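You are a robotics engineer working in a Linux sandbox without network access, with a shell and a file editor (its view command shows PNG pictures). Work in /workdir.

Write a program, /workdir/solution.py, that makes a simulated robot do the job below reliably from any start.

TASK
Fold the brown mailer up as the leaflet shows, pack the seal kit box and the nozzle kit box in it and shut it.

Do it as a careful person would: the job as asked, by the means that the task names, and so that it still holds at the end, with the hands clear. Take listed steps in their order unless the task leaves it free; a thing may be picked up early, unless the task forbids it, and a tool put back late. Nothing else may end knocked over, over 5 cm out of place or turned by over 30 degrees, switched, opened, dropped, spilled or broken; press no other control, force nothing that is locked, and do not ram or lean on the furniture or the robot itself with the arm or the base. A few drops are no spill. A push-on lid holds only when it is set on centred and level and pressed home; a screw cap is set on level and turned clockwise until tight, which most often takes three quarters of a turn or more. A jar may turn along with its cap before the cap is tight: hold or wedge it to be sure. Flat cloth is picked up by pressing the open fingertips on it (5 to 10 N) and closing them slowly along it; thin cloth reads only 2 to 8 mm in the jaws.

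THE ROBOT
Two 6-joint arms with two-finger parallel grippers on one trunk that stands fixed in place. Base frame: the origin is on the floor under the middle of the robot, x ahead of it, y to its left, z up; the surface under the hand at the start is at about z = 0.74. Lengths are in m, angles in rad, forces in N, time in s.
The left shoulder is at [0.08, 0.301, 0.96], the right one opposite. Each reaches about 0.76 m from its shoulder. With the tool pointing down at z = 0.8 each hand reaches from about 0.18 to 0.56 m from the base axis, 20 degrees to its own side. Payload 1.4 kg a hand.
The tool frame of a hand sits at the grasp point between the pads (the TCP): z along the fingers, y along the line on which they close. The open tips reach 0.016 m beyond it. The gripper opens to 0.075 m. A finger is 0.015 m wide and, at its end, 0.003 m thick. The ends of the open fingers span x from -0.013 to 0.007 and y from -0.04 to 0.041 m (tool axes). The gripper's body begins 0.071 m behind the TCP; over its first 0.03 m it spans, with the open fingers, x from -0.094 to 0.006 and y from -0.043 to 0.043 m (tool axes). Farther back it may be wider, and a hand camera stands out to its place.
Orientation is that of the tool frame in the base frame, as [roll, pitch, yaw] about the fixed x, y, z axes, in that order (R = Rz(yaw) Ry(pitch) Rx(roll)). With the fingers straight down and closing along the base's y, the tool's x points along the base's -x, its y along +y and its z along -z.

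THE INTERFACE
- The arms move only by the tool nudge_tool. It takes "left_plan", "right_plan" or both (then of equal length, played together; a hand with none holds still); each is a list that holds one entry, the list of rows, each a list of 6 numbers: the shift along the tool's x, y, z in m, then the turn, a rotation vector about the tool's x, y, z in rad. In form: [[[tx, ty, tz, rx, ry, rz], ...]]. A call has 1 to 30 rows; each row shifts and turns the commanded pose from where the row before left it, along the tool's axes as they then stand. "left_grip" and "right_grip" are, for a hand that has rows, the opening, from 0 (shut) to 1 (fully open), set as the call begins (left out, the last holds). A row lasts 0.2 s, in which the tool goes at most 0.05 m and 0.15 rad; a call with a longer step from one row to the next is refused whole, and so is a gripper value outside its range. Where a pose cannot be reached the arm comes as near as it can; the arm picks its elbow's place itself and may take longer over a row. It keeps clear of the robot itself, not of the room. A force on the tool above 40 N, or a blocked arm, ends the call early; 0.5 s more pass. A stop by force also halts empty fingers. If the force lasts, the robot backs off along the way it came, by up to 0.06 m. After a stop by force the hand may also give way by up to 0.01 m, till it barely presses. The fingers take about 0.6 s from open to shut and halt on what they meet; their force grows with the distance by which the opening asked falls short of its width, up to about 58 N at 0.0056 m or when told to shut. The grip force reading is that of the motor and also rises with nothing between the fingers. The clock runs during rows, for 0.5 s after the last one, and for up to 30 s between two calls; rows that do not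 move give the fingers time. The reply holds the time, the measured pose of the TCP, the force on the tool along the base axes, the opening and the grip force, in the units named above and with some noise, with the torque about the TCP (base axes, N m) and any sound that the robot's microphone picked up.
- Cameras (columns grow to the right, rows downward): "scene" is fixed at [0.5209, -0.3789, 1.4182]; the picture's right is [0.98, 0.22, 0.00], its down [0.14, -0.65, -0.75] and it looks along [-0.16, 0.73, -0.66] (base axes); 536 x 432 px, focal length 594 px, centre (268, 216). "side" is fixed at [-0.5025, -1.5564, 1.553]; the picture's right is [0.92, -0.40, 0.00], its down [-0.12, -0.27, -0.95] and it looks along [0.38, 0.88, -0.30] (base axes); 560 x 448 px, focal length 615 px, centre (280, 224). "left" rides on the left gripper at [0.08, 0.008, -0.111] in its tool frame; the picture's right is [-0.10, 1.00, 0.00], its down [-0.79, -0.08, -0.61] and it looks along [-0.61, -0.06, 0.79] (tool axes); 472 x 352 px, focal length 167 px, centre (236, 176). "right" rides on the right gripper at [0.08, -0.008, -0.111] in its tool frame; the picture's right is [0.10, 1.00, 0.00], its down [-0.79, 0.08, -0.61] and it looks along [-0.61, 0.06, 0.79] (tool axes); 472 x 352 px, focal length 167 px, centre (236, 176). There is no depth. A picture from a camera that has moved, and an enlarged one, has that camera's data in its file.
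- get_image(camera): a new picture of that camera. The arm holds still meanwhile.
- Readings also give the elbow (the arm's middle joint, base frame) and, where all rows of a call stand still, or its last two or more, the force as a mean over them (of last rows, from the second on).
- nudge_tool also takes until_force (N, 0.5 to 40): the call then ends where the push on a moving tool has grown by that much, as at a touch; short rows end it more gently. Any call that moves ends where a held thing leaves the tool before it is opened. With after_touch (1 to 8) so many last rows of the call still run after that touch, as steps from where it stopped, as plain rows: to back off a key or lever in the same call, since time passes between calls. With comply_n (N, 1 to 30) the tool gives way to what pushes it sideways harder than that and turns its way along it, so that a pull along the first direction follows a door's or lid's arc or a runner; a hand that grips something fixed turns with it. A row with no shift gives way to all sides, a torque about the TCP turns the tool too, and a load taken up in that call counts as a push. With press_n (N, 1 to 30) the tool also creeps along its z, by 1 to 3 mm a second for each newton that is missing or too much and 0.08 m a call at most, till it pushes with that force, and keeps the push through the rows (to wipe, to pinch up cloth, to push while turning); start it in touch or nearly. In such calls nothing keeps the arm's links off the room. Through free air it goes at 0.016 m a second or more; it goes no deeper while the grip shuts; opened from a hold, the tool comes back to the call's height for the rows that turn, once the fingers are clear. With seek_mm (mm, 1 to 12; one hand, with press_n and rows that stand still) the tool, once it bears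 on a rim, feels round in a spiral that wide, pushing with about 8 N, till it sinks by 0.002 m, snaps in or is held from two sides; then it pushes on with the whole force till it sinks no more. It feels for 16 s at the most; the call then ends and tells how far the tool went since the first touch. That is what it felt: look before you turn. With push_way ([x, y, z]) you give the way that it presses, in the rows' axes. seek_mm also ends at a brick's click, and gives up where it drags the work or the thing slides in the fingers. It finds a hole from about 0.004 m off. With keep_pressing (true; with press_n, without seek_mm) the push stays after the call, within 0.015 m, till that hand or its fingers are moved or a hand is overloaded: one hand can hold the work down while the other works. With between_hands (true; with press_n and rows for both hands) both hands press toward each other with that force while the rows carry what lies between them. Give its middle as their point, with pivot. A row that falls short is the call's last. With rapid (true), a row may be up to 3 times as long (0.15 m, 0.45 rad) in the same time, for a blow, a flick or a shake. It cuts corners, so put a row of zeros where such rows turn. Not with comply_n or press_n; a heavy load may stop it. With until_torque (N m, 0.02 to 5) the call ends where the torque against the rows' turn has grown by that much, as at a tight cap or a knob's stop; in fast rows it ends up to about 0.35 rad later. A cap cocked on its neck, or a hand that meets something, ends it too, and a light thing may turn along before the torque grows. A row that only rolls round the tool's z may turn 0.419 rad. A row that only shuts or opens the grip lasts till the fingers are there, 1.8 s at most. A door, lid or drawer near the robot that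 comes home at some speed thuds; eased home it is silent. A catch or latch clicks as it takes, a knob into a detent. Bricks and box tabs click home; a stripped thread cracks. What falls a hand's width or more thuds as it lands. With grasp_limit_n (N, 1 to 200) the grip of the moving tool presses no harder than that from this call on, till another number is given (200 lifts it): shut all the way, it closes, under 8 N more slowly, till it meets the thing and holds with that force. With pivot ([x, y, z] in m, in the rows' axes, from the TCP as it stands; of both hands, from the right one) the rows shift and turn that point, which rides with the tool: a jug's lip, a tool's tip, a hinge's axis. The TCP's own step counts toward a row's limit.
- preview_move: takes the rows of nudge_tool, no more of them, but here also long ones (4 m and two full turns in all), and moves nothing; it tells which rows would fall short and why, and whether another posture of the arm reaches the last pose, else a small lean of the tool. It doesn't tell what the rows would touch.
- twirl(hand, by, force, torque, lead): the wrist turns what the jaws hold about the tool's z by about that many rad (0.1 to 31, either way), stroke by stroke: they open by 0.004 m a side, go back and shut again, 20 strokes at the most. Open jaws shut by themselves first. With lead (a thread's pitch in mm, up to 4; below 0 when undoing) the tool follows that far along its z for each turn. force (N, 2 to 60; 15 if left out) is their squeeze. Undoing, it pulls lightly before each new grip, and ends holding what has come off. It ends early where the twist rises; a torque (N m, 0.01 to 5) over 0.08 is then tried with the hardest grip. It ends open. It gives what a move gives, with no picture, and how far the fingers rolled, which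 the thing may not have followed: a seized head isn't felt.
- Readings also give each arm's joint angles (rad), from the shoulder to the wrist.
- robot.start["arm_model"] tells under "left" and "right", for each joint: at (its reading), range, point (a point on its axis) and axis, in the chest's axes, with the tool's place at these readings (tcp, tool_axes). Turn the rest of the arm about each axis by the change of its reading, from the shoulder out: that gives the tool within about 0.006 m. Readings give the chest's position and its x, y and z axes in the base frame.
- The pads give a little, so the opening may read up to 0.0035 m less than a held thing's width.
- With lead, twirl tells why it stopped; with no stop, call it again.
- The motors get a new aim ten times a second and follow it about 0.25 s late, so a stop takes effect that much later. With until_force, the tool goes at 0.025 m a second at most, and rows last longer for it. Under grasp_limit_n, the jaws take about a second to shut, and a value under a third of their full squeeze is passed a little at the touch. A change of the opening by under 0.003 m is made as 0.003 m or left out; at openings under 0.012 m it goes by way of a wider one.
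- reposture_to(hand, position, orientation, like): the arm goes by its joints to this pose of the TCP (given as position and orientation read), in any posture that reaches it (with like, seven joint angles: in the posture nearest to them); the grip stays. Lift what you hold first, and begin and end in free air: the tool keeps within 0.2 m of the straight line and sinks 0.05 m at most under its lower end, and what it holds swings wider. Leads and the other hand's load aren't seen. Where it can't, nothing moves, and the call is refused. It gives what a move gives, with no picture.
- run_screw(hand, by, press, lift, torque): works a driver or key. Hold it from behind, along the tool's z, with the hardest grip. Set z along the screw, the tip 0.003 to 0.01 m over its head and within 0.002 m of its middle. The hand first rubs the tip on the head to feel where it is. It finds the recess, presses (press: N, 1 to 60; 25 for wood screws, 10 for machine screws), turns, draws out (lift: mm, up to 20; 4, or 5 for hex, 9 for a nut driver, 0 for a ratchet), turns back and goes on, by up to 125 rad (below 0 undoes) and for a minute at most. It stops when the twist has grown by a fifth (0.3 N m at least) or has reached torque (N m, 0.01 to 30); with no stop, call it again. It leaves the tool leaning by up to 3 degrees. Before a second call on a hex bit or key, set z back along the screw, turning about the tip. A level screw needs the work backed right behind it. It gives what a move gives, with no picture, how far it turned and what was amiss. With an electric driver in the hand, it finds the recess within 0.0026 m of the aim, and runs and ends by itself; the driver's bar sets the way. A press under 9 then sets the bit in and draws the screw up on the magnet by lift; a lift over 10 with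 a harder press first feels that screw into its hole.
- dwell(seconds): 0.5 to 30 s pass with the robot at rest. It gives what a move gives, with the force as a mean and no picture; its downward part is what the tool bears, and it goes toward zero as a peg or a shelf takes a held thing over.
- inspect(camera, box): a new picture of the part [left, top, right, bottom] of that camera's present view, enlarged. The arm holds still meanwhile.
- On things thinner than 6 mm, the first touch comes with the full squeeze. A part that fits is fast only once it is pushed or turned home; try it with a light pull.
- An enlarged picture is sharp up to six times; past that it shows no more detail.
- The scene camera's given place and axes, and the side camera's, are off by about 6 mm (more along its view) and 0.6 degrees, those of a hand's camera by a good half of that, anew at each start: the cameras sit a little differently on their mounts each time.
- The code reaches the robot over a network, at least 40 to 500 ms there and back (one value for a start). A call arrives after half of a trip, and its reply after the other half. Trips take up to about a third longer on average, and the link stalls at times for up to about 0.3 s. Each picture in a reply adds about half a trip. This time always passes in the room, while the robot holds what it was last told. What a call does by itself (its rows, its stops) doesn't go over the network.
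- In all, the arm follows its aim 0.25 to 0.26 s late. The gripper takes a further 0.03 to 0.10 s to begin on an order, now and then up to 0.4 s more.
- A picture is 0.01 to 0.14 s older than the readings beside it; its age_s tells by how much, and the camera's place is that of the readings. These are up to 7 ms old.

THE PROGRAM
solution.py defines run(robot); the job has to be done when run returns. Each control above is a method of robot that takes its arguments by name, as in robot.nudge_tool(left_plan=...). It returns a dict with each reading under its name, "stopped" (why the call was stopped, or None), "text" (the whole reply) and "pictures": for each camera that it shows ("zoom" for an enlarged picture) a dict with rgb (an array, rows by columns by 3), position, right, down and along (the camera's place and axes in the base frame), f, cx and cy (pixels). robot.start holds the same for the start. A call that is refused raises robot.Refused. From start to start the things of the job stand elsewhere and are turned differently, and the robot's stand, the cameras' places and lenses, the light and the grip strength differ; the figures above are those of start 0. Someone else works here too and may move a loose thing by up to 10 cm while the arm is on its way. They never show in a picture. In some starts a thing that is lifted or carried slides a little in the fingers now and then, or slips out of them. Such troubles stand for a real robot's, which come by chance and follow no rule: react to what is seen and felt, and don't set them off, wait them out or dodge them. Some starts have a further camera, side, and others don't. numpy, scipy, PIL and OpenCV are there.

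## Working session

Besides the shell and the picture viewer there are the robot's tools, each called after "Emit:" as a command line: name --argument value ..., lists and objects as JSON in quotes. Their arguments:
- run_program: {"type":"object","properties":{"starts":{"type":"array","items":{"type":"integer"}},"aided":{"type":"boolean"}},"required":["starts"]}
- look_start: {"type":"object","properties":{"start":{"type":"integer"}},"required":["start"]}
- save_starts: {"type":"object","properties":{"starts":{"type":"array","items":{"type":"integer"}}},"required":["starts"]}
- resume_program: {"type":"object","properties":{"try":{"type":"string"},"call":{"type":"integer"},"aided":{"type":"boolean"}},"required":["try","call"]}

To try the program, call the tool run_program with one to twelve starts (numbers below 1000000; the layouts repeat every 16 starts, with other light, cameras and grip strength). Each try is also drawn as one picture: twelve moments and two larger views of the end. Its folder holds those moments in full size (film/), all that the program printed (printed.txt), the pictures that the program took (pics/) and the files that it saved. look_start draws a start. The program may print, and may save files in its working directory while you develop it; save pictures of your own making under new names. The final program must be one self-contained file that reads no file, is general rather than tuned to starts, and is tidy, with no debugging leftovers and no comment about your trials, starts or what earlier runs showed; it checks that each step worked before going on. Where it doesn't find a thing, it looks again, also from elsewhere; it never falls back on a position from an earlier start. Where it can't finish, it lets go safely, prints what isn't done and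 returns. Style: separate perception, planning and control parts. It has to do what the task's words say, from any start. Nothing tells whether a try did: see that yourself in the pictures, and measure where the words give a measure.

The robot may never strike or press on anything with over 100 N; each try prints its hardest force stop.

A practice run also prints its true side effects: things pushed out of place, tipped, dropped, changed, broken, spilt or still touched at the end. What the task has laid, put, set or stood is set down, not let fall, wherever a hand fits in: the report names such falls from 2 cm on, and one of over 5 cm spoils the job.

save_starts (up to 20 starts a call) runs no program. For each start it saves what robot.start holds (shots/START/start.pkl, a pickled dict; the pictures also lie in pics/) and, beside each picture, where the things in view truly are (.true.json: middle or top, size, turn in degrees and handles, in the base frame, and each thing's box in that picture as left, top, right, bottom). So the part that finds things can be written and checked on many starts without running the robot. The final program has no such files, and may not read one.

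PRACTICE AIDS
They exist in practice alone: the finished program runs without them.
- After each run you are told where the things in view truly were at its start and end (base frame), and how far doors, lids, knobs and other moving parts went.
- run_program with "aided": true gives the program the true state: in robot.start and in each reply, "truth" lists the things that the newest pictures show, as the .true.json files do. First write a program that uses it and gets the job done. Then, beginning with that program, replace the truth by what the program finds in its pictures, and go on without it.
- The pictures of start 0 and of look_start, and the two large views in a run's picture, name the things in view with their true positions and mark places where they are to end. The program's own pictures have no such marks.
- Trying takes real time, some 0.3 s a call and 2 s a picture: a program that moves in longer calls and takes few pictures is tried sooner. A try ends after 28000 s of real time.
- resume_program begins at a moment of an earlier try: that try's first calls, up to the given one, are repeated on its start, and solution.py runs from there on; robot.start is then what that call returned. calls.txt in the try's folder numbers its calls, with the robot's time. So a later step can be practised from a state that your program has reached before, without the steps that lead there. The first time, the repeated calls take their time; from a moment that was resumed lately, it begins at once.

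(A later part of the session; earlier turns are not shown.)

```bash
cd /workdir && sed -n 400,766p p/g_strokes.py
```

```text
        rise = [(outer, self.fold, lean, 0) for outer, lean in np.linspace((self.angles[self.side + " outer"], 55), (92, 45), 6)]
        over = [station for station in ((92, 15, 45, 25), (91, 35, 45, 55), (90, 55, 45, 75)) if station[1] > self.fold]
        down = [(90, fold, lean, None) for fold, lean in ((74, 45), (90, 40), (105, 34), (120, 27), (135, 18), (150, 8),
                                                          (160, 5), (167, 3), (174, 1), (180, 0))]
        return down if self.sprung else rise + over + down

    def state(self, station):
        top = np.interp(station[1], (0, 110, 160, 180), (0, 98, 98, 90))
        return {**self.angles, self.side + " outer": station[0], self.side + " top": top, self.side + " inner": station[1] - top}

    def tool(self, notes, station, gap=0.0):
        """The hand's pose and opening. Where room is short it begins steeply, close to the card's edge."""
        s, (outer, fold, lean, opening), flip, flap = SIDES[self.side], station, np.asarray(notes["flip"]), self.side + " inner"
        steep = notes["steep"] * np.interp(outer, (25, 88), (1, 0))
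        axes = turn(Y, s * (lean - 18 * steep)) @ turn(Z, 90 * s * flip) @ TOOL_DOWN @ turn(Y, notes["pitch"] * (1 - steep))
        reach = np.interp(fold, (120, 150), (199, 214)) + 8 * steep        # pushed high up, the tab would jam on the floor
        spot = np.stack([s * reach, notes["y"]], -1)
        finger = shank(0, 1) * np.stack([flip ** 0, flip, flip ** 0], -1)[..., None, :]
        tool = from_behind(flap, panel_poses(self.state(station))[flap], axes, spot, finger, gap)
        if opening is None:
            opening = np.minimum((OUTER_X + BOARD / 2 - s * tool[..., 0, 3]) / cos(lean), FULL_OPENING)
        return tool @ pose(np.multiply.outer(-flip * opening / 2, Y)), opening + 0 * flip

    def force(self, station):
        outer, fold, _, opening = station
        return turn(PANELS[self.side + " outer"].axis, outer + fold)[:3, 2] * (0 if opening is None else 1.8 if opening else .7)

    def rolled(self, tool, angle):
        """The pinching hand, rolled inward about the wall's top edge. That drags the inner wall down into its slot."""
        edge = vec(SIDES[self.side] * (OUTER_X + BOARD / 2), 0, WALL_HEIGHT + BOARD / 2)
        return pose(edge) @ turn(Y, -SIDES[self.side] * angle) @ pose(-edge) @ tool

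    def strokes(self):
        notes = dict(zip(("y", "flip", "pitch", "steep"), grid(range(-24, 13, 3), (1, -1), range(-40, 41, 5), (0, 1))))
        stations, outward = self.stations()[:-1:2] + self.stations()[-1:], SIDES[self.side] * X
        tools, openings = (list(part) for part in zip(*(self.tool(notes, station) for station in stations)))
        near = pose(18 * outward) @ tools[0] if self.sprung else self.tool(notes, stations[0], 7)[0]
        far = near @ pose(-70 * Z) if self.sprung else pose(35 * outward + 8 * Z) @ near
        states = [self.angles] * 2 + [self.state(station) for station in stations + stations[-1:]]
        strokes = Strokes(np.stack([far, near, *tools, self.rolled(tools[-1], 12)], 1), np.stack(openings[:1] * 2 + openings + [openings[-1] + 20], 1),
                          states, (notes["pitch"] / 35) ** 2 + (notes["y"] / 30) ** 2 + notes["steep"],
                          touched=("floor",), held=side_panels(self.side), notes=notes)
        leaning = replace(strokes, states=[{**state, "lid": state["lid"] + 5} for state in states])
        return strokes.keep(card_room(leaning, 20), -19, 8, 1.5)        # a brush against the lid would tip the back wall over

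    def holds(self, states):
        return wall_pinches(states[2::3])

    def outcome(self):
        return {f"{self.side} {name}": 90 for name in ("outer", "top", "inner", "front ear", "back ear")} | {"front": 90, "back": 90}

    def done(self, scene):
        outer, top, inner = (scene.angles[f"{self.side} {name}"] for name in ("outer", "top", "inner"))
        return outer > 80 and outer + top + inner > 255


@dataclass
class Seat(Step):
    """The fingertips press on a rolled side wall, so that its tab goes all the way into the slot."""
    side: str
    PRESS, SECONDS, SHOWS = 16, 1, False
    done, outcome = Wrap.done, Wrap.outcome

    @property
    def name(self):
        return f"locking the {self.side} side wall"

    def strokes(self):
        strokes = pins([(SIDES[self.side] * 83, y, 67, abs(y) / 50) for y in (0, -10, 10)], [self.angles] * 2)
        strokes.tools[:, 0] = pose(10 * Z) @ strokes.tools[:, 0]
        return replace(strokes, cost=strokes.cost + 2 * (1 - np.abs(strokes.tools[:, 0, 0, 0])))


@dataclass
class Tuck(Step):
    """One hand shuts the lid. The back of one finger buckles the tuck flap forward and its tip presses it under.

    The other finger closes in on the lid, and the wedge between them is led down till the flap is inside the front wall.
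    The first finger then lets go, and the second presses the lid home.
    """
    name = "shutting the lid"
    REACH = 39              # from the flap's crease to the fingertip
    FLAT = 50               # the hand's lean while the finger lies on the flap's edge
    PINNED, SLOPE = 0, 15
    RELEASE = 68            # the lid's angle beyond which the second finger presses on it alone

    def stations(self):
        """Angles of the lid and the tuck flap, the hand's lean, the gap behind the lid (from the release on, the opening),
        and the force toward the back wall and downward."""
        lid, tuck, flat = self.angles["lid"], self.angles["tuck"], self.FLAT
        if lid < 22:
            curl = [(6, 18, flat, 75, 0, 1.3), (7, 36, flat, 75, 0, 1.8), (8, 55, flat, 75, 0, 2.2), (11, 72, flat - 4, 75, 0, 2.8),
                    (14, 88, 28, 40, 0, 3.3), (17, 103, 10, 14, 0, 3.9), (20, 114, -4, 4, 0, 4.5), (25, 122, -4, 0, -1.2, 5)]
        else:
            curl = [(lid, 80, 10, 12, 1.3, .5), (min(lid, 46), 95, 10, 10, 2.5, .6), (min(lid, 38), 110, 8, 4, 3.4, 1.2), (35, 122, 6, 0, 1, 3)]
        curl = [(max(station[0], lid * (lid < 22)), *station[1:]) for station in curl if station[1] >= min(tuck, 110)]
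        lower = [(lid, 122, lid - 29, 0, -force / 4, force) for lid, force in ((35, 5), (45, 4.4), (55, 4.2), (63, 4.4))]
        press = [(68, 118, 36, 0, -1, 5), (70, 101, 22, 44, -1, 6), (72, 100, 10, 48, -1, 6), (75, 98, 2, 54, -1, 6),
                 (79, 96, 0, 62, -1, 6), (85, 92, 0, 70, 0, 6.5), (92, 88, 0, 70, 0, 7)]
        return [(lid, tuck, *curl[0][2:4], 0, 0)] + curl + lower + press

    def state(self, station):
        wings = {side + " wing": max(self.angles[side + " wing"], 90 if station[0] > 20 else 0) for side in SIDES}
        return {**self.angles, **wings, "lid": station[0], "tuck": station[1]}

    def tool(self, notes, station, lift=0.0):
        """The hand's pose, its opening, and the point of it that bears on the card."""
        lid, tuck, lean, gap = station[:4]
        poses, flip = panel_poses(self.state(station)), np.asarray(notes["flip"])
        if lid > self.RELEASE and tuck > 85:
            spot, opening, finger = apply(poses["lid"], (0, TUCK_Y - self.REACH, 0)), gap, 1
        else:
            slope, beyond = max(lean + 9.5 - lid - tuck, 0), TUCK_END - TUCK_Y - self.REACH
            spot = apply(poses["tuck"], (0, TUCK_END - beyond * cos(slope), -beyond * sin(slope))) + TIP_THICKNESS * sin(max(lean, 0)) * Z
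            opening, finger = min(apply(inverse(poses["lid"]), spot)[2] / max(cos(lid - lean), .1) + gap, 56 if lid < 22 else 70), -1
        at = np.stack([TIP_HALF_WIDTH * np.sign(notes["pitch"]), finger * flip * opening / 2, 0 * flip], -1)
        axes = turn(X, lean) @ turn(Z, 90 - 90 * flip) @ TOOL_DOWN @ turn(Y, -notes["pitch"])
        return pose(spot + np.multiply.outer(notes["x"], X) + lift * Z) @ axes @ pose(-at), opening, at

    def strokes(self):
        notes = dict(zip(("x", "flip", "pitch"), grid((-20, 0, 20), (1, -1), range(-30, 31, 10))))
        stations = self.stations()
        stations = [(stations[0], 14)] + [(station, 0) for station in stations] + [(stations[-1], 70)]
        tools, openings, _ = zip(*(self.tool(notes, *station) for station in stations))
        return Strokes(np.stack(tools, 1), openings, [self.state(station) for station, _ in stations],
                       (notes["pitch"] / 20) ** 2 + (notes["x"] / 30) ** 2, held=("tuck", "lid", "front"), notes=notes)

    def holds(self, states):
        """A lid that already leans is pushed from the front, so the other hand's fingertips stand behind the mailer."""
        if self.angles["lid"] < 22:
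            return None
        (axes, lean), wall = attitudes(70), panel_poses(self.angles)["back"]
        tools = from_behind("back", wall, axes, np.tile(vec(0, 98), (len(axes), 1)), shank(1, -1), 1.5)
        strokes = Strokes(np.repeat(tools[:, None], 2, 1), 0, states[1:3], (lean / 60) ** 2, held=("back",), notes={"at": np.zeros((len(axes), 3))})
        return strokes[apply(inverse(wall), place_of(tools))[:, 2] > -10]

    def outcome(self):
        return SHUT

    def done(self, scene):
        return scene.angles["lid"] > 70 and scene.angles["lid"] + scene.angles["tuck"] > 164


class Shut(Step):
    """The fingertips hold the lid down until its crease has given up enough of its spring for the lid to stay."""
    name = "pressing the lid home"
    PRESS, SECONDS, SLOPE = 12, 20, Tuck.SLOPE

    def strokes(self):
        states = [self.angles] + [self.angles | SHUT]
        strokes = pins([(x, -22, WALL_HEIGHT + BOARD, abs(x) / 50) for x in (0, -25, 25)], states)
        strokes.tools[:, 0] = pose((14 + 74 * cos(self.angles["lid"])) * Z) @ strokes.tools[:, 0]
        return replace(strokes, held=("lid",))

    def outcome(self):
        return SHUT

    def done(self, scene):
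        return scene.angles["lid"] > 86


# ======================================================================================
# Planning: packing
# ======================================================================================

@dataclass
class Pack(Step):
    """One hand takes a kit box across its width and lays it in the middle of the mailer, `level` above its floor."""
    kit: Kit
    level: float

    @property
    def name(self):
        return f"packing the {self.kit.name}"

    def strokes(self):
        """The way down into the mailer and out again. The notes hold each grasp, in the frame of the box."""
        flip, pitch, about = grid((0, 180), range(-50, 51, 5), (0, 180))
        grasps = pose(np.multiply.outer(5 + TIP_HALF_WIDTH * np.abs(sin(pitch)), Z)) @ turn(Z, flip) @ TOOL_DOWN @ turn(Y, pitch)
        placed, width = pose((0, -3, BOARD + self.level), turn(Z, about)) @ grasps, self.kit.size[1]
        over = pose((0, -np.clip(9 + 1.5 * self.angles["lid"], 9, 18), 80 - self.level)) @ placed
        yielded = {**self.angles, "lid": min(self.angles["lid"], 2)}        # the hand may bend the lid back a little
        return Strokes(np.stack([over, placed, placed, over], 1), (width, width, width + 8, width + 8), [self.angles, yielded, yielded, self.angles],
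                       (pitch / 35) ** 2, touched=("floor",), notes={"grasp": grasps})

    def taking(self, scene):
        """The candidates, each begun with the way down onto the box where it lies."""
        strokes = self.options[0]
        taken = inverse(scene.mailer) @ self.kit.place @ strokes.notes["grasp"]
        return replace(strokes, tools=np.concatenate([np.stack([pose(45 * Z) @ taken, taken], 1), strokes.tools], 1),
                       openings=np.r_[FULL_OPENING, FULL_OPENING, strokes.openings[0]], states=[self.angles] * 2 + strokes.states)

    def takers(self, scene):
        """For each hand, the candidates with a grasp that it can make if the mailer is not in the way."""
        strokes, scene = self.taking(scene), scene.without(self.kit)
        down = replace(strokes, tools=strokes.tools[:, :2], openings=FULL_OPENING, notes={"number": np.arange(len(strokes))})
        kept = {hand: clear_of_room(within_reach(down, hand, scene.mailer), hand, scene) for hand in HANDS}
        return {hand: replace(self.options[0][some.notes["number"]], cost=some.cost) for hand, some in kept.items()}

    def rate(self, places, scene):
        return np.min([rough_cost(strokes, hand, places, scene.ground) for hand, strokes in self.takers(scene).items()], 0)

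    def choose(self, scene):
        strokes = self.taking(scene)
        strokes = strokes.keep(card_room(replace(strokes, states=strokes.states[:2]), 0), 4, 12, 3)
        return cheapest(Choice(hand, feasible(strokes, hand, scene.without(self.kit))[:1]) for hand in HANDS)

    def done(self, scene):
        return self.kit not in scene.kits


@dataclass
class Drag(Step):
    """The fingertips press on a kit box that cannot be taken where it lies, and draw it to a better place."""
    kit: Kit
    OVERHANG = 14

    @property
    def name(self):
        return f"drawing the {self.kit.name} nearer"

    def strokes(self):
        return pins([(0, 0, 300, 0)], [self.angles] * 2)

    def rate(self, places, scene):
        return np.zeros(len(places))

    def shifts(self, scene):
        """Shifts along a clear way to a place within easy reach and with room round it, the best first."""
        x, y = grid(*[range(-300, 301, 20)] * 2)
        shifts, ground = np.c_[x, y, 0 * x], scene.without(self.kit).ground.with_blocks(blocks(scene.points()))
        rim = apply(self.kit.place, along_edges(self.kit.corners[[0, 2, 6, 4]], 15))
        ways = rim + np.linspace(0, 1, 12)[:, None, None] * shifts[:, None, None]
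        room = np.minimum(ground.at(ground.room, ways), ground.at(ground.support, ways)).min(-1)
        reach = np.min([np.linalg.norm((place_of(self.kit.place) + shifts - SHOULDER[hand])[:, :2], axis=1) for hand in HANDS], 0)
        cost = np.hypot(x, y) / 200 + np.maximum(np.abs(reach - 390) - 90, 0) / 25 + np.maximum(70 - room[:, -1], 0) / 20
        cost[(room.min(1) < min(room[0, 0], 20)) | (np.hypot(x, y) < 30)] = np.inf
        order, sector = np.argsort(cost), np.c_[np.degrees(np.arctan2(y, x)) // 20, np.hypot(x, y) > 110]
        firsts = order[np.sort(np.unique(sector[order], axis=0, return_index=True)[1])]
        return [(shifts[number], cost[number]) for number in firsts[:14] if np.isfinite(cost[number])]

    def presses(self):
        """Fingertips on the top of the box, or leaning fingers, which would slide there, over an edge. The notes hold the way out over it."""
        place, (length, width, height), states = self.kit.place, self.kit.size, [self.angles] * 6
        presses = pins([(*apply(place, (x, 0, height)), abs(x) / 10) for x in (0, -12, 12)], states, 30)
        presses.notes["out"] = np.zeros((len(presses), 3))
        for out in (X, -X, Y, -Y):
            spots = [(*apply(place, (out / 2 + share * np.cross(Z, out) + Z) * (length, width, height)), .5 + 3 * abs(share)) for share in (-.25, 0, .25)]
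            hooks = pins(spots, states, 70)
            hooks.notes["out"] = np.tile(place[:3, :3] @ out, (len(hooks), 1))
            hooks = replace(hooks, tools=hooks.tools @ pose(self.OVERHANG * Z))
            presses += hooks[(hooks.tools[:, 0, :3, 2] @ place[:3, :3] @ out > .5) & (hooks.tools[:, 0, 2, 0] < .05)]
        presses.notes["kit"] = np.tile(place_of(place), (len(presses), 1))
        return presses[np.max([joint_margin(solve(hand, presses.tools[:, 0])) for hand in HANDS], 0) > .08]

    def choose(self, scene):
        presses, best = self.presses(), None
        for shift, cost in self.shifts(scene):
            some = presses[presses.notes["out"] @ unit(shift) <= -.8 * np.linalg.norm(presses.notes["out"], axis=1)]
            some = some[some.cost + cost < (best.cost if best else np.inf)].thinned(600)
            way = np.array([25 * Z, 0 * Z, shift / 3, shift * 2 / 3, shift, shift + 25 * Z])
            strokes = clear_of_card(replace(some, tools=inverse(scene.mailer) @ pose(way) @ some.tools, cost=some.cost + cost))
            best = cheapest([best] + [Choice(hand, feasible(strokes, hand, scene.without(self.kit))[:1]) for hand in HANDS])
        return best

    def done(self, scene):
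        takers = Pack(self.kit, 0, angles=scene.angles).takers(scene) if self.kit in scene.kits else None
        return not takers or any(((strokes.cost < 3) & (strokes.notes["grasp"][:, 2, 2] < -cos(22))).any() for strokes in takers.values())


# ======================================================================================
# Planning: where the mailer lies for each stage of the work
# ======================================================================================

PLACES = on_table(*grid(range(260, 521, 20), range(-280, 381, 20), range(-180, 180, 10)))


def has_handle(scene):
    return scene.angles["front"] > 45


def open_places(scene):
    """The places to which the mailer may be moved as it is."""
    x, y = grid(*[range(-200, 201, 20)] * 2)
    return PLACES if has_handle(scene) else pose(np.c_[x, y, 0 * x]) @ scene.mailer


def crowding(places, states, ground, arriving=True):
    """How tight these places are for the card in these shapes: 0 with room to spare, over 1 where it does not fit."""
    points = np.vstack([card_points(state) for state in states])
    points = points[np.unique(np.floor(points / 16), axis=0, return_index=True)[1]]
    low, high = points[points[:, 2] < 45], points[points[:, 2] >= 45]
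    low = low[np.unique(np.floor(low[:, :2] / 16), axis=0, return_index=True)[1]]
    pressed, lacks = low[(np.abs(low[:, 0]) < TOP_X) & (low[:, 1] > -HALF_DEPTH) & (low[:, 2] < 2)], []
    for some in np.array_split(places, len(places) // 1000 + 1):
        lying, raised = apply(some, low), apply(some, np.vstack([high, 45 * Z]))
        lacks.append(np.max([arriving * (45 - ground.at(ground.room, lying).min(1)) / 30,
                             arriving * (-5 - ground.at(ground.support, lying).min(1)) / 60,
                             (25 - ground.at(ground.support, apply(some, pressed)).min(1)) / (25 if arriving else 45),
                             (15 - ground.clearance(raised)) / 15, (20 - above_trunk(raised)) / 20], 0))
    return np.maximum(np.concatenate(lacks), 0)


def slide(start, goal, count):
    """Evenly spaced places on the straight way between places on the table."""
    t = np.linspace(0, 1, count)
    x, y = (start[..., k, 3, None] + t * (goal - start)[..., k, 3, None] for k in (0, 1))
    return on_table(x, y, yaw_of(start)[..., None] + t * wrap(yaw_of(goal) - yaw_of(start))[..., None])


def find_slide(scene, goal):
    """Places along a way on which the mailer can be slid to a goal, straight or with one bend; None if there is none."""
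    start, shape, bends = scene.mailer, [scene.angles], open_places(scene)
    bends = bends[np.argsort(carry_length(start, bends) + carry_length(bends, goal))[:3000]]
    bends = np.concatenate([slide(start, goal, 3)[1:2], bends[crowding(bends, shape, scene.ground) < 1][::6]])
    ways = np.concatenate([slide(start, bends, 8), slide(bends, goal, 8)[:, 1:]], 1)
    tightest = crowding(ways.reshape(-1, 4, 4), shape, scene.ground).reshape(len(ways), -1)
    worst, least = tightest.max(1), tightest[0, [0, -1]].max()
    cost = (carry_length(start, bends) + carry_length(bends, goal)) / 150 + 3 * np.maximum(worst, max(least, .4)) ** 2
    cost[1:] += .3
    return ways[cost.argmin()] if worst[cost.argmin()] <= max(1.15, least + .2) else None


def in_turn(steps, angles):
    """The steps, each planned for the shape that those before it leave."""
    planned = []
    for step in steps:
        planned.append(replace(step, angles=angles))
        angles = {**angles, **planned[-1].outcome()}
    return planned


def find_place(steps, scene, stay=True):
    """The best place within the mailer's reach at which all of these planned steps can be made, if there is one.

    The mailer never arrives exactly, so a place is the better the more ways it leaves for each step.
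    """
    places = open_places(scene)
    places = np.concatenate([scene.mailer[None], places[carry_length(scene.mailer, places) > 25]])
    states = [state for step in steps for state in step.options[0].states[1::2]]
    tight = np.r_[crowding(places[:1], states, scene.ground, has_handle(scene)), crowding(places[1:], states, scene.ground)]
    base = np.where(tight < 1, 2 * tight ** 2 + 1.5 + carry_length(scene.mailer, places) / 200, np.inf)
    base[0] = min(2 * tight[0] ** 2, 5 if has_handle(scene) else 2) if stay and tight[0] < 1.5 else np.inf
    rough = base.copy()
    for step in sorted(steps, key=lambda step: len(step.options[0])):
        alive = np.flatnonzero(np.isfinite(rough))
        rough[alive] += step.rate(places[alive], scene) if len(alive) else 0
    best, least, bar, order, shunned = None, np.inf, np.inf, list(steps), np.zeros(len(places))
    for count in range(60):
        number = (rough + shunned).argmin()
        if rough[number] + shunned[number] >= bar or count > 20 and best is not None:
            break
        cost, there = base[number], replace(scene, mailer=places[number])
        for step in list(order):
            choice = step.choose(there)
            cost += choice.cost + 6 / choice.among if choice else np.inf
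            if cost >= least:
                order.sort(key=lambda other: other is not step)
                break
        if cost < least and (number == 0 or find_slide(scene, places[number]) is not None):
            best, least, bar = places[number], cost, (cost + rough[number]) / 2
        shunned += np.exp(-(carry_length(places[number], places) / 45) ** 2)
        shunned[number] = np.inf
    log('   places', (tight < 1).sum(), np.isfinite(rough).sum(), 'tried', count, 'rough', rough.min(), 'best', least, order[0].name)  #D
    return best
```

```bash
cd /workdir && cat p/i_hands.py
```

```text
class Hands:
    """Makes the strokes that have been planned. Each begins with the hand at its first station."""
    SETTING_TIME = 10       # a crease that is held bent for so long springs back less

    def __init__(self, arms, eyes, scene):
        self.arms, self.eyes, self.scene = arms, eyes, scene
        self.lookouts = {}

    def router(self, hand, avoid=None):
        other = self.arms.points(OTHER[hand])
        return Router(hand, FULL_OPENING, self.scene, [np.vstack(both) for both in zip(other, avoid)] if avoid else other)

    def park(self, hand, avoid=None, slope=Step.SLOPE):
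        """Takes a hand out of the way, to where its camera sees the mailer. `avoid` is where the other arm is to go."""
        arms, router = self.arms, self.router(hand, avoid)
        place, tool = self.lookouts.get((hand, slope), (None, None))
        if place is None or carry_length(place, self.scene.mailer) > 45 or router.clearance(solve(hand, tool[None]))[0] < 20:
            tool = lookout(hand, arms.models[hand].mount, router, self.scene.points(), place_of(self.eyes.scene_camera), slope)
            self.lookouts[hand, slope] = self.scene.mailer, tool
        if max(apart(arms.last[hand].tool, tool)) > 3:
            arms.travel(hand, tool, arms.opening(hand), self.scene)

    def park_both(self, slope=Step.SLOPE):
        """Parks both hands as far as it can. The one may have to wait for the other."""
        for hand in sorted(HANDS, key=lambda hand: -self.arms.tool(hand)[2, 3]) * 2:
            with suppress(Trouble):
                self.park(hand, slope=slope)

    def clear_for(self, hand, strokes):
        """Parks the other hand clear of a stroke, and of the card as the stroke moves it."""
        card = apply(self.scene.mailer, np.vstack([card_points(state)[::12] for state in strokes.states]))
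        on_hand, *others = (points[::3] for points in swept_points(strokes, hand, self.scene.mailer))
        self.park(OTHER[hand], (np.vstack([on_hand, card]), *others))

    def approach(self, hand, strokes):
        self.arms.travel(hand, self.scene.mailer @ strokes.tools[0, 0], strokes.openings[0, 0], self.scene)

    @staticmethod
    def poised(hold, tool):
        """Where a holding hand comes from and goes back to."""
        return pose(10 * Z) @ tool if "at" in hold.notes else tool @ pose(-40 * Z)

    def approach_hold(self, hand, hold):
        self.arms.travel(hand, self.poised(hold, self.scene.mailer @ hold.tools[0, 0]), hold.openings[0, 0], self.scene)

    def hold(self, hand, hold):
        """Presses the card down with the fingertips, or takes it by a wall."""
        arms, tool = self.arms, self.scene.mailer @ hold.tools[0, 0]
        if "at" in hold.notes:
            arms.move({hand: [Way(tool, at=hold.notes["at"][0]), Way(tool, -hold.press * Z, hold.notes["at"][0])]}, step=5)
        else:
            arms.move({hand: [Way(tool)]})
            self.pinch(hand, "the wall")
            arms.move({hand: [Way(tool, -hold.press * Z)]})

    def release(self, hand, hold):
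        arms, tool = self.arms, self.scene.mailer @ hold.tools[0, 0]
        arms.move({hand: [Way(tool)]}, rest=1)
        if "at" not in hold.notes:
            arms.grip(hand, hold.openings[0, 0])
        arms.move({hand: [Way(self.poised(hold, tool))]})

    def pinch(self, hand, what, force=40):
        self.arms.grip(hand, 0, force, rest=5)
        if self.arms.opening(hand) < .8:
            raise Trouble(f"{what} is not in the {hand} hand")

    def let_go(self):
        """Stops pressing and holding, and draws each hand that is near the card back and up."""
        arms = self.arms
        for hand in HANDS:
            with suppress(Trouble):
                arms.move({hand: [Way(arms.tool(hand))]}, rest=3)
            if arms.grips[hand] < arms.opening(hand) - .8:
                with suppress(Trouble):
                    arms.grip(hand, min(arms.opening(hand) + 18, FULL_OPENING))
        for hand in sorted(HANDS, key=lambda hand: -arms.tool(hand)[2, 3]):
            tools = arms.tool(hand) @ pose(np.outer(range(0, 71, 10), -Z))
            tools = np.concatenate([tools, pose(np.outer(np.arange(0, TABLE_Z + 140 - tools[-1, 2, 3], 10), Z)) @ tools[-1]])
            q = solve(hand, tools)
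            gaps = np.minimum(arm_gap(arm_parts(hand, q, FULL_OPENING), arms.points(OTHER[hand])), 1000 * (joint_margin(q) - .04))
            count = np.argmin(np.r_[gaps >= min(gaps[0], 10) - 3, False])
            if np.linalg.norm(self.scene.points() - place_of(tools[0]), axis=1).min() < 80:
                with suppress(Trouble):
                    arms.move({hand: [Way(tool) for tool in tools[:count]]}, step=11)

    def roll(self, roll, choice, squeeze=9):
        arms, mailer, hand, notes, press = self.arms, self.scene.mailer, choice.hand, choice.notes, roll.PRESS

        def way(lean, opening, height=0.0, force=press, pull=0.0):
            tool, pin = roll.tool(notes, lean, opening, height)
            return Way(mailer @ tool, -force * Z - pull * mailer[:3, :3] @ PANELS[roll.flap].out, pin)

        arms.move({hand: [way(-3.5, FULL_OPENING, 12, 0)]})
        for _ in range(6):
            flat = roll.rest < 8
            leans = (-3.5, 0, 3, 6, 10, 18, 26, 34) if flat else np.linspace(0, notes["lean"], 7)
            arms.move({hand: [way(leans[0], FULL_OPENING, force=0), way(leans[0], FULL_OPENING)]}, step=5)
            ways = [way(lean, roll.opening(lean, roll.carried(lean)) - 3, pull=3) for lean in leans]
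            arms.move({hand: ways[:1]}, rest=5, openings={hand: roll.length - 15 if flat else 0}, grasp_limit_n=squeeze)
            w0 = arms.opening(hand)  #D
            arms.move({hand: ways[1:]}, swing=2.5 if flat else 4.5, rest=1)
            self.note(f'rest {roll.rest:.0f} w0 {w0:.1f} w {arms.opening(hand):.1f}')  #D
            bend = roll.carried(leans[-1]) if arms.opening(hand) > roll.length - 12.5 or not flat else 0
            if bend - leans[-1] > 40:
                arms.move({hand: [way(notes["lean"], BOARD, force=.7 * press)]}, step=10, rest=2, grasp_limit_n=2 * squeeze)
                bend = roll.END if arms.opening(hand) < 20 else bend
            if bend >= roll.END:
                arms.wait(self.SETTING_TIME)
            arms.move({hand: [way(leans[-1] * .9, FULL_OPENING, 0, press / 2)]}, step=15, rest=1, openings={hand: FULL_OPENING},
                      grasp_limit_n=200)
            arms.move({hand: [way(leans[-1] * .6, FULL_OPENING, 0, 4), way(leans[-1] * .3, FULL_OPENING, 6, 0)]})
            if bend >= roll.END:
                return
            if not bend:
                break
            roll = roll.raised(max(roll.rest, .85 * sprung_back(bend)))
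        raise Trouble(f"the {roll.flap} flap did not come up")

    def hoist(self, hoist, choice):
        arms, mailer, hand, notes = self.arms, self.scene.mailer, choice.hand, choice.notes
        ways = [Way(mailer @ hoist.tool(notes, station), mailer[:3, :3] @ hoist.force(station), (TUCK_END - TUCK_Y - hoist.DEPTH) * Z)
                for station in hoist.stations(notes["lean"])]
        arms.move({hand: ways[:1]})
        self.pinch(hand, "the tuck flap", 200)
        arms.move({hand: ways[1:hoist.FARTHEST + 1]}, step=10, swing=5, rest=2)
        self.note('farthest')  #D
        arms.wait(self.SETTING_TIME)
        arms.move({hand: ways[hoist.FARTHEST + 1:]}, step=10, swing=5, rest=1)
        self.leave(choice)

    def leave(self, choice):
        """Opens the hand and takes it to the last station."""
        self.arms.grip(choice.hand, choice.stroke.openings[0, -1])
        self.arms.move({choice.hand: [Way(self.scene.mailer @ choice.stroke.tools[0, -1])]})

    def sweep(self, sweep, choice):
        arms, mailer, hand, notes = self.arms, self.scene.mailer, choice.hand, choice.notes

        def way(angle, gap=0.0):
            return Way(mailer @ sweep.tool(notes, angle, gap), mailer[:3, :3] @ sweep.force(notes, angle))

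        arms.move({hand: [way(angle) for angle in np.linspace(sweep.angles[sweep.flap], sweep.END + sweep.BEYOND, 13)]}, step=5)
        if sweep.PRESS:
            down = unit(mailer[:3, :3] @ sweep.normal(sweep.END) - 3 * Z)
            arms.move({hand: [Way(way(sweep.END + 8).tool, sweep.PRESS * down)]}, rest=4)
            arms.move({hand: [Way(way(sweep.END).tool, .6 * sweep.PRESS * down)]})
        arms.wait(self.SETTING_TIME)
        self.note('held')  #D
        back = np.linspace(sweep.END, sprung_back(sweep.END), 4)
        arms.move({hand: [Way(way(angle).tool) for angle in back] + [Way(way(back[-1], 8).tool)]}, step=5)

    def lead(self, lead, choice):
        arms, hand, (_, grip, *way, upright, _) = self.arms, choice.hand, self.scene.mailer @ choice.stroke.tools[0]
        arms.move({hand: [Way(grip)]})
        self.pinch(hand, "the front wall", 200)
        for part in np.array_split(way, 2):
            arms.move({hand: [Way(tool) for tool in part]}, step=10, swing=4, rest=3)
            self.note('part')  #D
        arms.move({hand: [Way(upright, -3 * Z)]}, swing=4, rest=4, grasp_limit_n=8)      # a wall that has slid in the fingers slides back
        self.note('eased')  #D
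        arms.move({hand: [Way(upright)]})
        self.leave(choice)
        self.scene.mailer = self.scene.mailer @ lead.places[-1]

    def stand(self, _, choice):
        arms, hand, (_, grip, half, upright, _) = self.arms, choice.hand, self.scene.mailer @ choice.stroke.tools[0]
        arms.move({hand: [Way(grip)]})
        self.pinch(hand, "the ear")
        arms.move({hand: [Way(tool, -4 * Z) for tool in (grip, half, upright)]}, swing=4, rest=5)
        self.note('upright')  #D
        arms.move({hand: [Way(upright)]})
        self.leave(choice)

    def wrap(self, wrap, choice):
        arms, mailer, hand, notes = self.arms, self.scene.mailer, choice.hand, choice.notes
        lead, other = np.zeros(3), OTHER[hand]
        arms.move({hand: [Way(mailer @ choice.stroke.tools[0, 1])]})
        for station in wrap.stations():
            tool, opening = wrap.tool(notes, station)
            arms.move({hand: [Way(mailer @ pose(lead) @ tool, mailer[:3, :3] @ wrap.force(station))]}, step=9, rest=int(station[1] > 100),
                      openings={hand: opening}, grasp_limit_n=200)
            if opening > 0:
                lead = np.clip(lead + (0, .4, .6) * place_of(tool - inverse(mailer) @ arms.tool(hand)), -25, 25)
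            if station[1] in (55, 120, 160): self.note(f'{station[1]} lead {lead[1:]}')  #D
        arms.grip(hand, 0, 25)
        self.note('pinched')  #D
        self.scene.angles.update(wrap.state(wrap.stations()[-1]))
        for _ in range(3):
            if not arms.clicks:
                self.pinch_again(hand, mailer @ pose(wrap.HIGHER * Z) @ tool)
            if not arms.clicks:
                self.release(other, choice.hold)
                self.park(other)
                self.lock(wrap, hand)
                self.approach_hold(other, choice.hold)
                self.hold(other, choice.hold)
        arms.move({hand: [Way(arms.tool(hand))]}, rest=3, openings={hand: 38}, grasp_limit_n=200)
        self.note('opened')  #D
        arms.move({hand: [Way(arms.last[hand].tool @ pose(-85 * Z))]})
        self.note('left')  #D

    def pinch_again(self, hand, tool):
        """Eases the grip on a side wall, creeps to this pose and takes the wall anew."""
        arms, aim = self.arms, tool
        arms.move({hand: [Way(arms.tool(hand))]}, rest=2, openings={hand: 16}, grasp_limit_n=200)
        for _ in range(3):
            arms.move({hand: [Way(aim)]}, rest=1)
            aim = pose(.8 * place_of(tool - arms.tool(hand))) @ aim
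        arms.grip(hand, 0, 18, rest=6)
        self.note('again')  #D

    def lock(self, wrap, hand):
        """Rolls the hand that pinches a side wall inward against its own grip, until the tab clicks into its slot."""
        arms, mailer = self.arms, self.scene.mailer
        pinch = arms.tool(hand)
        for angle, moment in ((0, 0), (3, 800), (7, 1300), (11, 1500), (15, 1600), (19, 1700)):
            if not arms.clicks:
                twist = -SIDES[wrap.side] * moment * mailer[:3, 1]
                arms.move({hand: [Way(mailer @ wrap.rolled(inverse(mailer) @ pinch, angle), -15 * Z, moment=twist)]}, swing=2, rest=2)
                self.note(f'rolled {angle} clicks {arms.clicks} roll {np.degrees(to_rotvec(inverse(mailer)@arms.tool(hand)@inverse(pinch)@mailer))}')  #D
        arms.move({hand: [Way(pinch, -8 * Z), Way(pinch)]}, swing=4, rest=1)
        self.note('unrolled')  #D

    def press(self, step, choice):
        arms, hand, at, (above, *way) = self.arms, choice.hand, choice.notes["at"], self.scene.mailer @ choice.stroke.tools[0]
        arms.move({hand: [Way(tool, at=at) for tool in way] + [Way(way[-1], -step.PRESS * Z, at)]}, step=5, rest=2)
        self.note('pressed')  #D
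        arms.wait(step.SECONDS)
        arms.move({hand: [Way(way[-1]), Way(above)]})

    def slide(self, choice, offset=0 * Z, force=8):
        """Presses the fingertips down at the second station and draws along what they press on. Gives the shift."""
        arms, hand, at, (_, *way, _) = self.arms, choice.hand, choice.notes["at"], pose(offset) @ self.scene.mailer @ choice.stroke.tools[0]
        arms.move({hand: [Way(pose(10 * Z) @ way[0], at=at), Way(way[0], at=at), Way(way[0], -force * Z, at)]}, step=5, rest=2)
        self.note('pressed')  #D
        for tool in way[1:]:
            arms.move({hand: [Way(tool, force * (.4 * unit(place_of(way[-1] - way[0])) - Z), at)]}, step=6)
            self.note('dragged')  #D
            if (tool - arms.tool(hand))[2, 3] > 15:
                break
        arms.move({hand: [Way(tool), Way(pose(25 * Z) @ tool)]})
        return pose(place_of(tool - way[0]))

    def drag(self, drag, choice):
        drag.kit.place = self.slide(choice, place_of(drag.kit.place) - choice.notes["kit"], 4 if choice.notes["out"].any() else 6) @ drag.kit.place

    def shove(self, _, choice):
        self.scene.mailer = self.slide(choice) @ self.scene.mailer

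    def tuck(self, tuck, choice):
        arms, mailer, hand, lead = self.arms, self.scene.mailer, choice.hand, np.zeros(3)
        for station in tuck.stations():
            tool, opening, at = tuck.tool(choice.notes, station)
            force = mailer[:3, :3] @ (0, station[4], -station[5])
            arms.move({hand: [Way(mailer @ pose(lead) @ tool, force, at)]}, step=7, swing=5, rest=1, openings={hand: opening}, grasp_limit_n=200)
            lag = apply(tool, at) - apply(inverse(mailer) @ arms.tool(hand), at)
            lead = np.clip(lead + .6 * (lag - 3 * Y), (0, 0, -6), (0, 15, 10 if station[0] < 55 else 2))
            self.note(f'{np.round(station[:2])} lag {lag[1:]}')  #D
        arms.move({hand: [Way(mailer @ tool, -12 * Z, at)]})
        arms.wait(self.SETTING_TIME)
        arms.move({hand: [Way(mailer @ tool), Way(mailer @ choice.stroke.tools[0, -1])]})

    def pack(self, pack, choice, check):
        arms, hand, kit, scene = self.arms, choice.hand, pack.kit, self.scene
        grasp, (over, placed) = kit.place @ choice.notes["grasp"], scene.mailer @ choice.stroke.tools[0, 2:4]

        def held():
            return abs(arms.opening(hand) - kit.size[1]) < 6

        def carry(tool):
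            arms.travel(hand, tool, kit.size[1], scene.without(kit), (Solid([kit.corners], 8, 2, 30), inverse(choice.notes["grasp"])))
            if not held():
                raise Trouble(f"the {kit.name} has slipped out of the hand")

        def set_down(tool, opening):
            arms.move({hand: [Way(pose(20 * Z) @ tool), Way(tool, -2 * Z)]}, step=6, rest=2)
            self.note('placed')  #D
            if (arms.tool(hand) - tool)[2, 3] > 17:
                raise Trouble(f"the {kit.name} has met something on its way down")
            arms.move({hand: [Way(tool)]}, rest=3, openings={hand: opening})
            kit.place = tool @ inverse(choice.notes["grasp"])

        arms.move({hand: [Way(pose(25 * Z) @ grasp), Way(grasp)]}, rest=1)
        arms.grip(hand, 0, 20, rest=6)
        self.note('grasped')  #D
        if not held():
            raise Trouble(f"the {kit.name} is not in the hand")
        try:
            arms.move({hand: [Way(pose(30 * Z) @ grasp)]}, rest=3)
            carry(over)
            self.note('over')  #D
            check(hand)
            set_down(placed, choice.stroke.openings[0, 4])
        except Trouble:
            if held():
                carry(pose(30 * Z) @ grasp)
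                set_down(grasp, FULL_OPENING)
            raise
        arms.move({hand: [Way(pose(20 * Z) @ placed), Way(over)]})

    def make(self, step, choice, check):
        """Makes a step. `check` is given the first hand to arrive, just before it touches anything."""
        hand, other, self.arms.clicks = choice.hand, OTHER[choice.hand], 0
        strokes = {Roll: self.roll, Hoist: self.hoist, Sweep: self.sweep, Shove: self.shove, Lead: self.lead, Stand: self.stand, Wrap: self.wrap,
                   Seat: self.press, Shut: self.press, Drag: self.drag, Pack: partial(self.pack, check=check), Tuck: self.tuck}
        if choice.hold:
            self.clear_for(other, choice.hold)
            self.approach_hold(other, choice.hold)
            check(other)
            self.hold(other, choice.hold)
            self.approach(hand, choice.stroke)
        else:
            self.clear_for(hand, choice.stroke)
            self.approach(hand, choice.stroke)
            check(hand, getattr(step, "kit", None))
        next(stroke for kind, stroke in strokes.items() if isinstance(step, kind))(step, choice)
        if choice.hold:
            self.release(other, choice.hold)
        self.scene.angles.update(step.outcome())
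```

```bash
cd /workdir && cat p/h_control.py; cat lg.sh; cat w/sn.py
```

```text
# ======================================================================================
# Control
# ======================================================================================

TO_TCP = pose(-TCP_TO_TIP * Z)


def row_between(a, b):
    """The step from one pose of a hand to another, in the robot's terms."""
    change = inverse(a @ TO_TCP) @ b @ TO_TCP
    return [*(place_of(change) / 1000).tolist(), *to_rotvec(change).tolist()]


def short_of(a, b, distance, angle):
    """The pose on the way from a to b that is short of b by so much."""
    shift, swing = np.minimum(np.divide((distance, angle), np.maximum(apart(a, b), 1e-3)), 1)
    return pose(place_of(blend(b, a, shift)), blend(b, a, swing))


class Barred(Trouble):
    """The robot will not let an arm go where it was sent."""


@dataclass
class Way:
    """A true pose for a hand in the base frame, with the force that its point `at` is to exert there and a moment (N mm)."""
    tool: np.ndarray
    force: np.ndarray = field(default_factory=lambda: np.zeros(3))
    at: np.ndarray = field(default_factory=lambda: np.zeros(3))
    moment: np.ndarray = field(default_factory=lambda: np.zeros(3))

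    def toward(self, other, t):
        return Way(blend(self.tool, other.tool, t), self.force + t * (other.force - self.force),
                   self.at + t * (other.at - self.at), self.moment + t * (other.moment - self.moment))


class Arms:
    """Moves the hands along true poses and keeps the newest readings."""
    MOST_FORCE = 22

    def __init__(self, robot):
        self.robot, self.reading, self.clicks = robot, robot.start, 0
        self.effort = 1.0       # the share of the most force that is used; it is eased whenever the robot stops an arm
        self.models = {hand: ArmModel(hand, inverse(self.read(hand)) @ picture_pose(robot.start["pictures"][hand]))
                       for hand in HANDS}
        self.aim, self.rests = {hand: self.read(hand) for hand in HANDS}, dict.fromkeys(HANDS, 1)
        self.last = {hand: Way(self.tool(hand)) for hand in HANDS}
        self.grips = {hand: self.opening(hand) for hand in HANDS}

    def call(self, name, **arguments):
        try:
            reply = getattr(self.robot, name)(**arguments)
        except self.robot.Refused as reason:
            raise Trouble(f"{name} was refused: {reason}") from None
        self.clicks += sum("click" in line for line in reply["text"].splitlines() if line.startswith("heard"))
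        if "left_position" in reply:
            self.reading = reply
        return reply

    def read(self, hand):
        axes = Rotation.from_euler("xyz", self.reading[hand + "_orientation"]).as_matrix()
        return pose(np.multiply(self.reading[hand + "_position"], 1000), axes) @ inverse(TO_TCP)

    def joints(self, hand):
        return solve(hand, self.read(hand))

    def tool(self, hand):
        return self.models[hand].tool(self.joints(hand))

    def calibrate(self, hand, sightings):
        """Fits an arm's model to these sightings, and works out anew where its hand was last sent."""
        self.models[hand].fit(sightings)
        self.last[hand] = Way(self.models[hand].tool(solve(hand, self.aim[hand])))

    def opening(self, hand):
        return self.reading[hand + "_gripper_width"] * 1000

    def points(self, hand):
        return arm_points(*(arm_parts(hand, solve(hand, tool), self.opening(hand)) for tool in (self.tool(hand), self.aim[hand])))

    def wait(self, seconds):
        self.call("dwell", seconds=seconds)

    def move(self, ways, step=8, swing=7, rest=0, openings=None, **options):
        """Leads each hand through its list of ways, by `step` mm and `swing` degrees a row at the most."""
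        rows = {hand: [] for hand in ways}
        for number in range(max(map(len, ways.values()))):
            goals = {hand: path[min(number, len(path) - 1)] for hand, path in ways.items()}
            count = 1 + int(max(max(*np.divide(apart(self.last[hand].tool, goal.tool), (step, swing)),
                                    np.linalg.norm(goal.force - self.last[hand].force) / 5) for hand, goal in goals.items()))
            for hand, goal in goals.items():
                rows[hand] += [self.last[hand].toward(goal, (k + 1) / count) for k in range(count)]
                self.last[hand] = goal
        rows = {hand: path + path[-1:] * rest for hand, path in rows.items()}
        grips = {hand + "_grip": float(np.clip(width / FULL_OPENING, 0, 1)) for hand, width in (openings or {}).items()}
        self.grips.update(openings or {})
        self.play(rows, grips, options)

    def play(self, rows, grips, options):
        """Sends the rows, and follows what the robot makes of them. A push may fall short of its force, but no move of its pose."""
        done, total, slips = 0, max(map(len, rows.values())), 0
        while done < total:
            aims = {hand: list(itertools.accumulate(path[done:done + 30], partial(self.next_aim, hand), initial=self.aim[hand]))
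                    for hand, path in rows.items()}
            plans = {hand + "_plan": [[row_between(a, b) for a, b in zip(path, path[1:])]] for hand, path in aims.items()}
            reply = self.call("nudge_tool", **plans, **grips, **options)
            barred = re.findall(r"(left|right) hand out of reach.*?row (\d+).*?short by ([\d.]+) m and ([\d.]+) rad", reply["text"])
            count, grips = min([30, total - done] + [int(row) for _, row, _, _ in barred]), {}
            self.aim.update({hand: path[count] for hand, path in aims.items()})
            if reply["stopped"]:
                self.aim, self.rests = {hand: self.read(hand) for hand in HANDS}, dict.fromkeys(HANDS, 0)
                slipped = "left the tool" in reply["stopped"] and re.search(r"row (\d+)", reply["stopped"])
                if not slipped or slips == 3:
                    self.give_up(Trouble(f"a move ended early: {reply['stopped']}"))
                done, total, slips = done + int(slipped[1]) - 1, total + 2, slips + 1
                rows = {hand: (rows.get(hand, []) + [self.last[hand]] * total)[:total] for hand in HANDS}
                continue
            done += count
            for hand, _, metres, rad in barred:
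                self.aim[hand], self.rests[hand] = short_of(*aims[hand][count - 1:count + 1], 1000 * float(metres), np.degrees(float(rad))), 1
                if rows[hand][done - 1].force.any():
                    self.ease()
                elif float(metres) > .008 or float(rad) > .08:
                    self.give_up(Barred("an arm could not follow its way"))

    def ease(self):
        self.effort = max(.86 * self.effort, .6)

    def give_up(self, trouble):
        self.ease()
        self.last = {hand: Way(self.tool(hand)) for hand in HANDS}
        raise trouble

    def settle(self, hand):
        """In free air a hand rests about where it is told to. That puts right the note of its aim, which every stop upsets."""
        self.rests[hand] = 1 if carry_length(self.aim[hand], self.read(hand)) > 9 else self.rests[hand] + 1
        if self.rests[hand] == 1 and carry_length(self.aim[hand], self.read(hand)) > 5: log('   settled', hand, *apart(self.aim[hand], self.read(hand)))  #D
        self.aim[hand] = blend(self.aim[hand], self.read(hand), max(1 / self.rests[hand], .12))

    def next_aim(self, hand, aim, way):
        """The pose to be commanded after this one, a row's step toward a way."""
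        force = way.force / max(np.linalg.norm(way.force) / self.MOST_FORCE / self.effort, 1)
        goal = forward(hand, command_for(hand, self.models[hand].command(way.tool), force, way.at, way.moment, self.effort))
        shift, swing = np.reshape(row_between(aim, goal), (2, 3))
        shift, swing = shift * 49 / max(np.linalg.norm(shift), .049), swing * .149 / max(np.linalg.norm(swing), .149)
        return aim @ TO_TCP @ pose(shift, from_rotvec(swing)) @ inverse(TO_TCP)

    def grip(self, hand, opening, force=200, rest=3):
        self.move({hand: [self.last[hand]]}, rest=rest, openings={hand: opening}, grasp_limit_n=force)

    def travel(self, hand, goal, opening, scene, load=None):
        """Takes a hand through free air to a pose. Where the robot bars the way, it tries a wider one."""
        for wary in (0, 12):
            with suppress(Barred):
                return self.follow_route(hand, goal, opening, scene, load, wary)
        return self.follow_route(hand, goal, opening, scene, load, 25)

    def follow_route(self, hand, goal, opening, scene, load, wary):
        """The hand's opening changes on the way, unless it carries a load."""
        def router(width):
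            return Router(hand, width, scene, self.points(OTHER[hand]), load, wary)

        def withdraw(width):
            corners = router(width).way_out(solve(hand, self.last[hand].tool))
            if len(corners) > 1:
                self.move({hand: [Way(forward(hand, q)) for q in corners[1:]]}, step=12)

        q = solve(hand, self.last[hand].tool)
        if joint_margin(q) < .06:
            self.move({hand: [Way(forward(hand, np.clip(q, JOINT_LOW + (.07, .07, .6, .07, .07, .07), JOINT_HIGH - .07)))]})
        withdraw(self.opening(hand))
        self.settle(hand)
        if not load and abs(opening - self.opening(hand)) > 3:
            withdraw(max(opening, self.opening(hand)))
            self.grip(hand, opening, rest=2)
        through, arrive = router(opening).route(solve(hand, self.last[hand].tool), solve(hand, goal))
        self.move({hand: thin_out(list(through), 25, 7)}, step=25)
        self.settle(hand)
        if len(arrive) > 1:
            self.move({hand: [Way(tool) for tool in arrive[1:]]}, step=10)


def thin_out(tools, step, swing):
    """Ways through just as many of the poses as keep them within a row of each other."""
    kept = [tools[0]]
    for before, tool in zip(tools, tools[1:]):
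        if max(np.divide(apart(kept[-1], tool), (step, swing))) >= 1 and kept[-1] is not before:
            kept.append(before)
    return [Way(tool) for tool in kept + [tools[-1]]]


def picture_pose(picture):
    u, _, v = np.linalg.svd(np.c_[picture["right"], picture["down"], picture["along"]])
    return pose(np.multiply(picture["position"], 1000), u @ v)


class Eyes:
    """Takes pictures, and knows where the cameras truly are."""

    def __init__(self, arms):
        self.arms, self.lenses = arms, arms.robot.start["pictures"]
        self.scene_camera, self.casts = picture_pose(self.lenses["scene"]), {name: Cast() for name in self.lenses}

    def camera(self, name):
        return self.arms.models[name].camera(self.arms.joints(name)) if name in HANDS else self.scene_camera

    def facing(self, points):
        """The cameras that have most of these points in their picture."""
        local = apply(inverse(self.scene_camera), points)
        lens = self.lenses["scene"]
        shares = {"scene": (np.abs(local[:, :2] / local[:, 2:]) * lens["f"] < (lens["cx"], lens["cy"])).all(1).mean()}
        shares.update({hand: in_sight(self.camera(hand), points, self.arms.opening(hand)) for hand in HANDS})
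        return [name for name, share in shares.items() if share > .5]

    def view(self, name, points=None, spread=None):
        """A camera's picture, enlarged round these points if they fill little of it."""
        lens, box = self.lenses[name], None
        if points is not None:
            size, local = vec(*lens["rgb"].shape[1::-1]), apply(inverse(self.camera(name)), points)
            pixels = np.clip((lens["cx"], lens["cy"]) + lens["f"] * local[:, :2] / np.maximum(local[:, 2:], 1), 0, size)
            half = size * max((np.ptp(pixels, axis=0) / size).max() / 2 + 30 * lens["f"] / np.abs(local[:, 2]).mean() / size[1], .09)
            if half[0] < .42 * size[0]:
                middle = np.clip((pixels.min(0) + pixels.max(0)) / 2, half, size - half)
                box = np.rint(np.r_[middle - half, middle + half]).astype(int).tolist()
        if box:
            picture = self.arms.call("inspect", camera=name, box=box)["pictures"]["zoom"]
        else:
            picture = self.arms.call("get_image", camera=name)["pictures"][name]
        return View(picture, self.camera(name), spread or ((1, .2) if name in HANDS else (.3, .02)), self.casts[name])


#!/bin/bash
# lg.sh RUNDIR [width] [k]: the log, one line a step (k: with the kit fits)
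F="saved\|residuals\|fit_kit"; [ -n "$3" ] && F="saved\|residuals"
grep -v "$F" $1/log.txt | awk '/^ /{printf " |%s",$0; next}{printf "\n%s",$0}' | sed -E "s/ +/ /g; s/array\(//g; s/['\{\}\)]//g; s/\[ /[/g; s/ \]/]/g; s/\.([] ,])/\1/g; s/\(the readings are from[^|]*//g; s/ look[0-9]+ \[([0-9]+)\] t=[0-9]+/ @\1/g; s/ ERR \[[^]]*\]//g" | cut -c1-${2:-420}; echo
import sys,cv2,glob,numpy as np
# sn.py RUN first count ncol
r,a,n,c=sys.argv[1],int(sys.argv[2]),int(sys.argv[3]),int(sys.argv[4])
fs=sorted(glob.glob(f'/workdir/runs/{r}/s[0-9]*.png'))[a:a+n]; ims=[cv2.imread(f) for f in fs]; ims+=[ims[0]*0]*(-len(ims)%c)
cv2.imwrite('/workdir/w/a.png',np.vstack([np.hstack(ims[i:i+c]) for i in range(0,len(ims),c)]))
```

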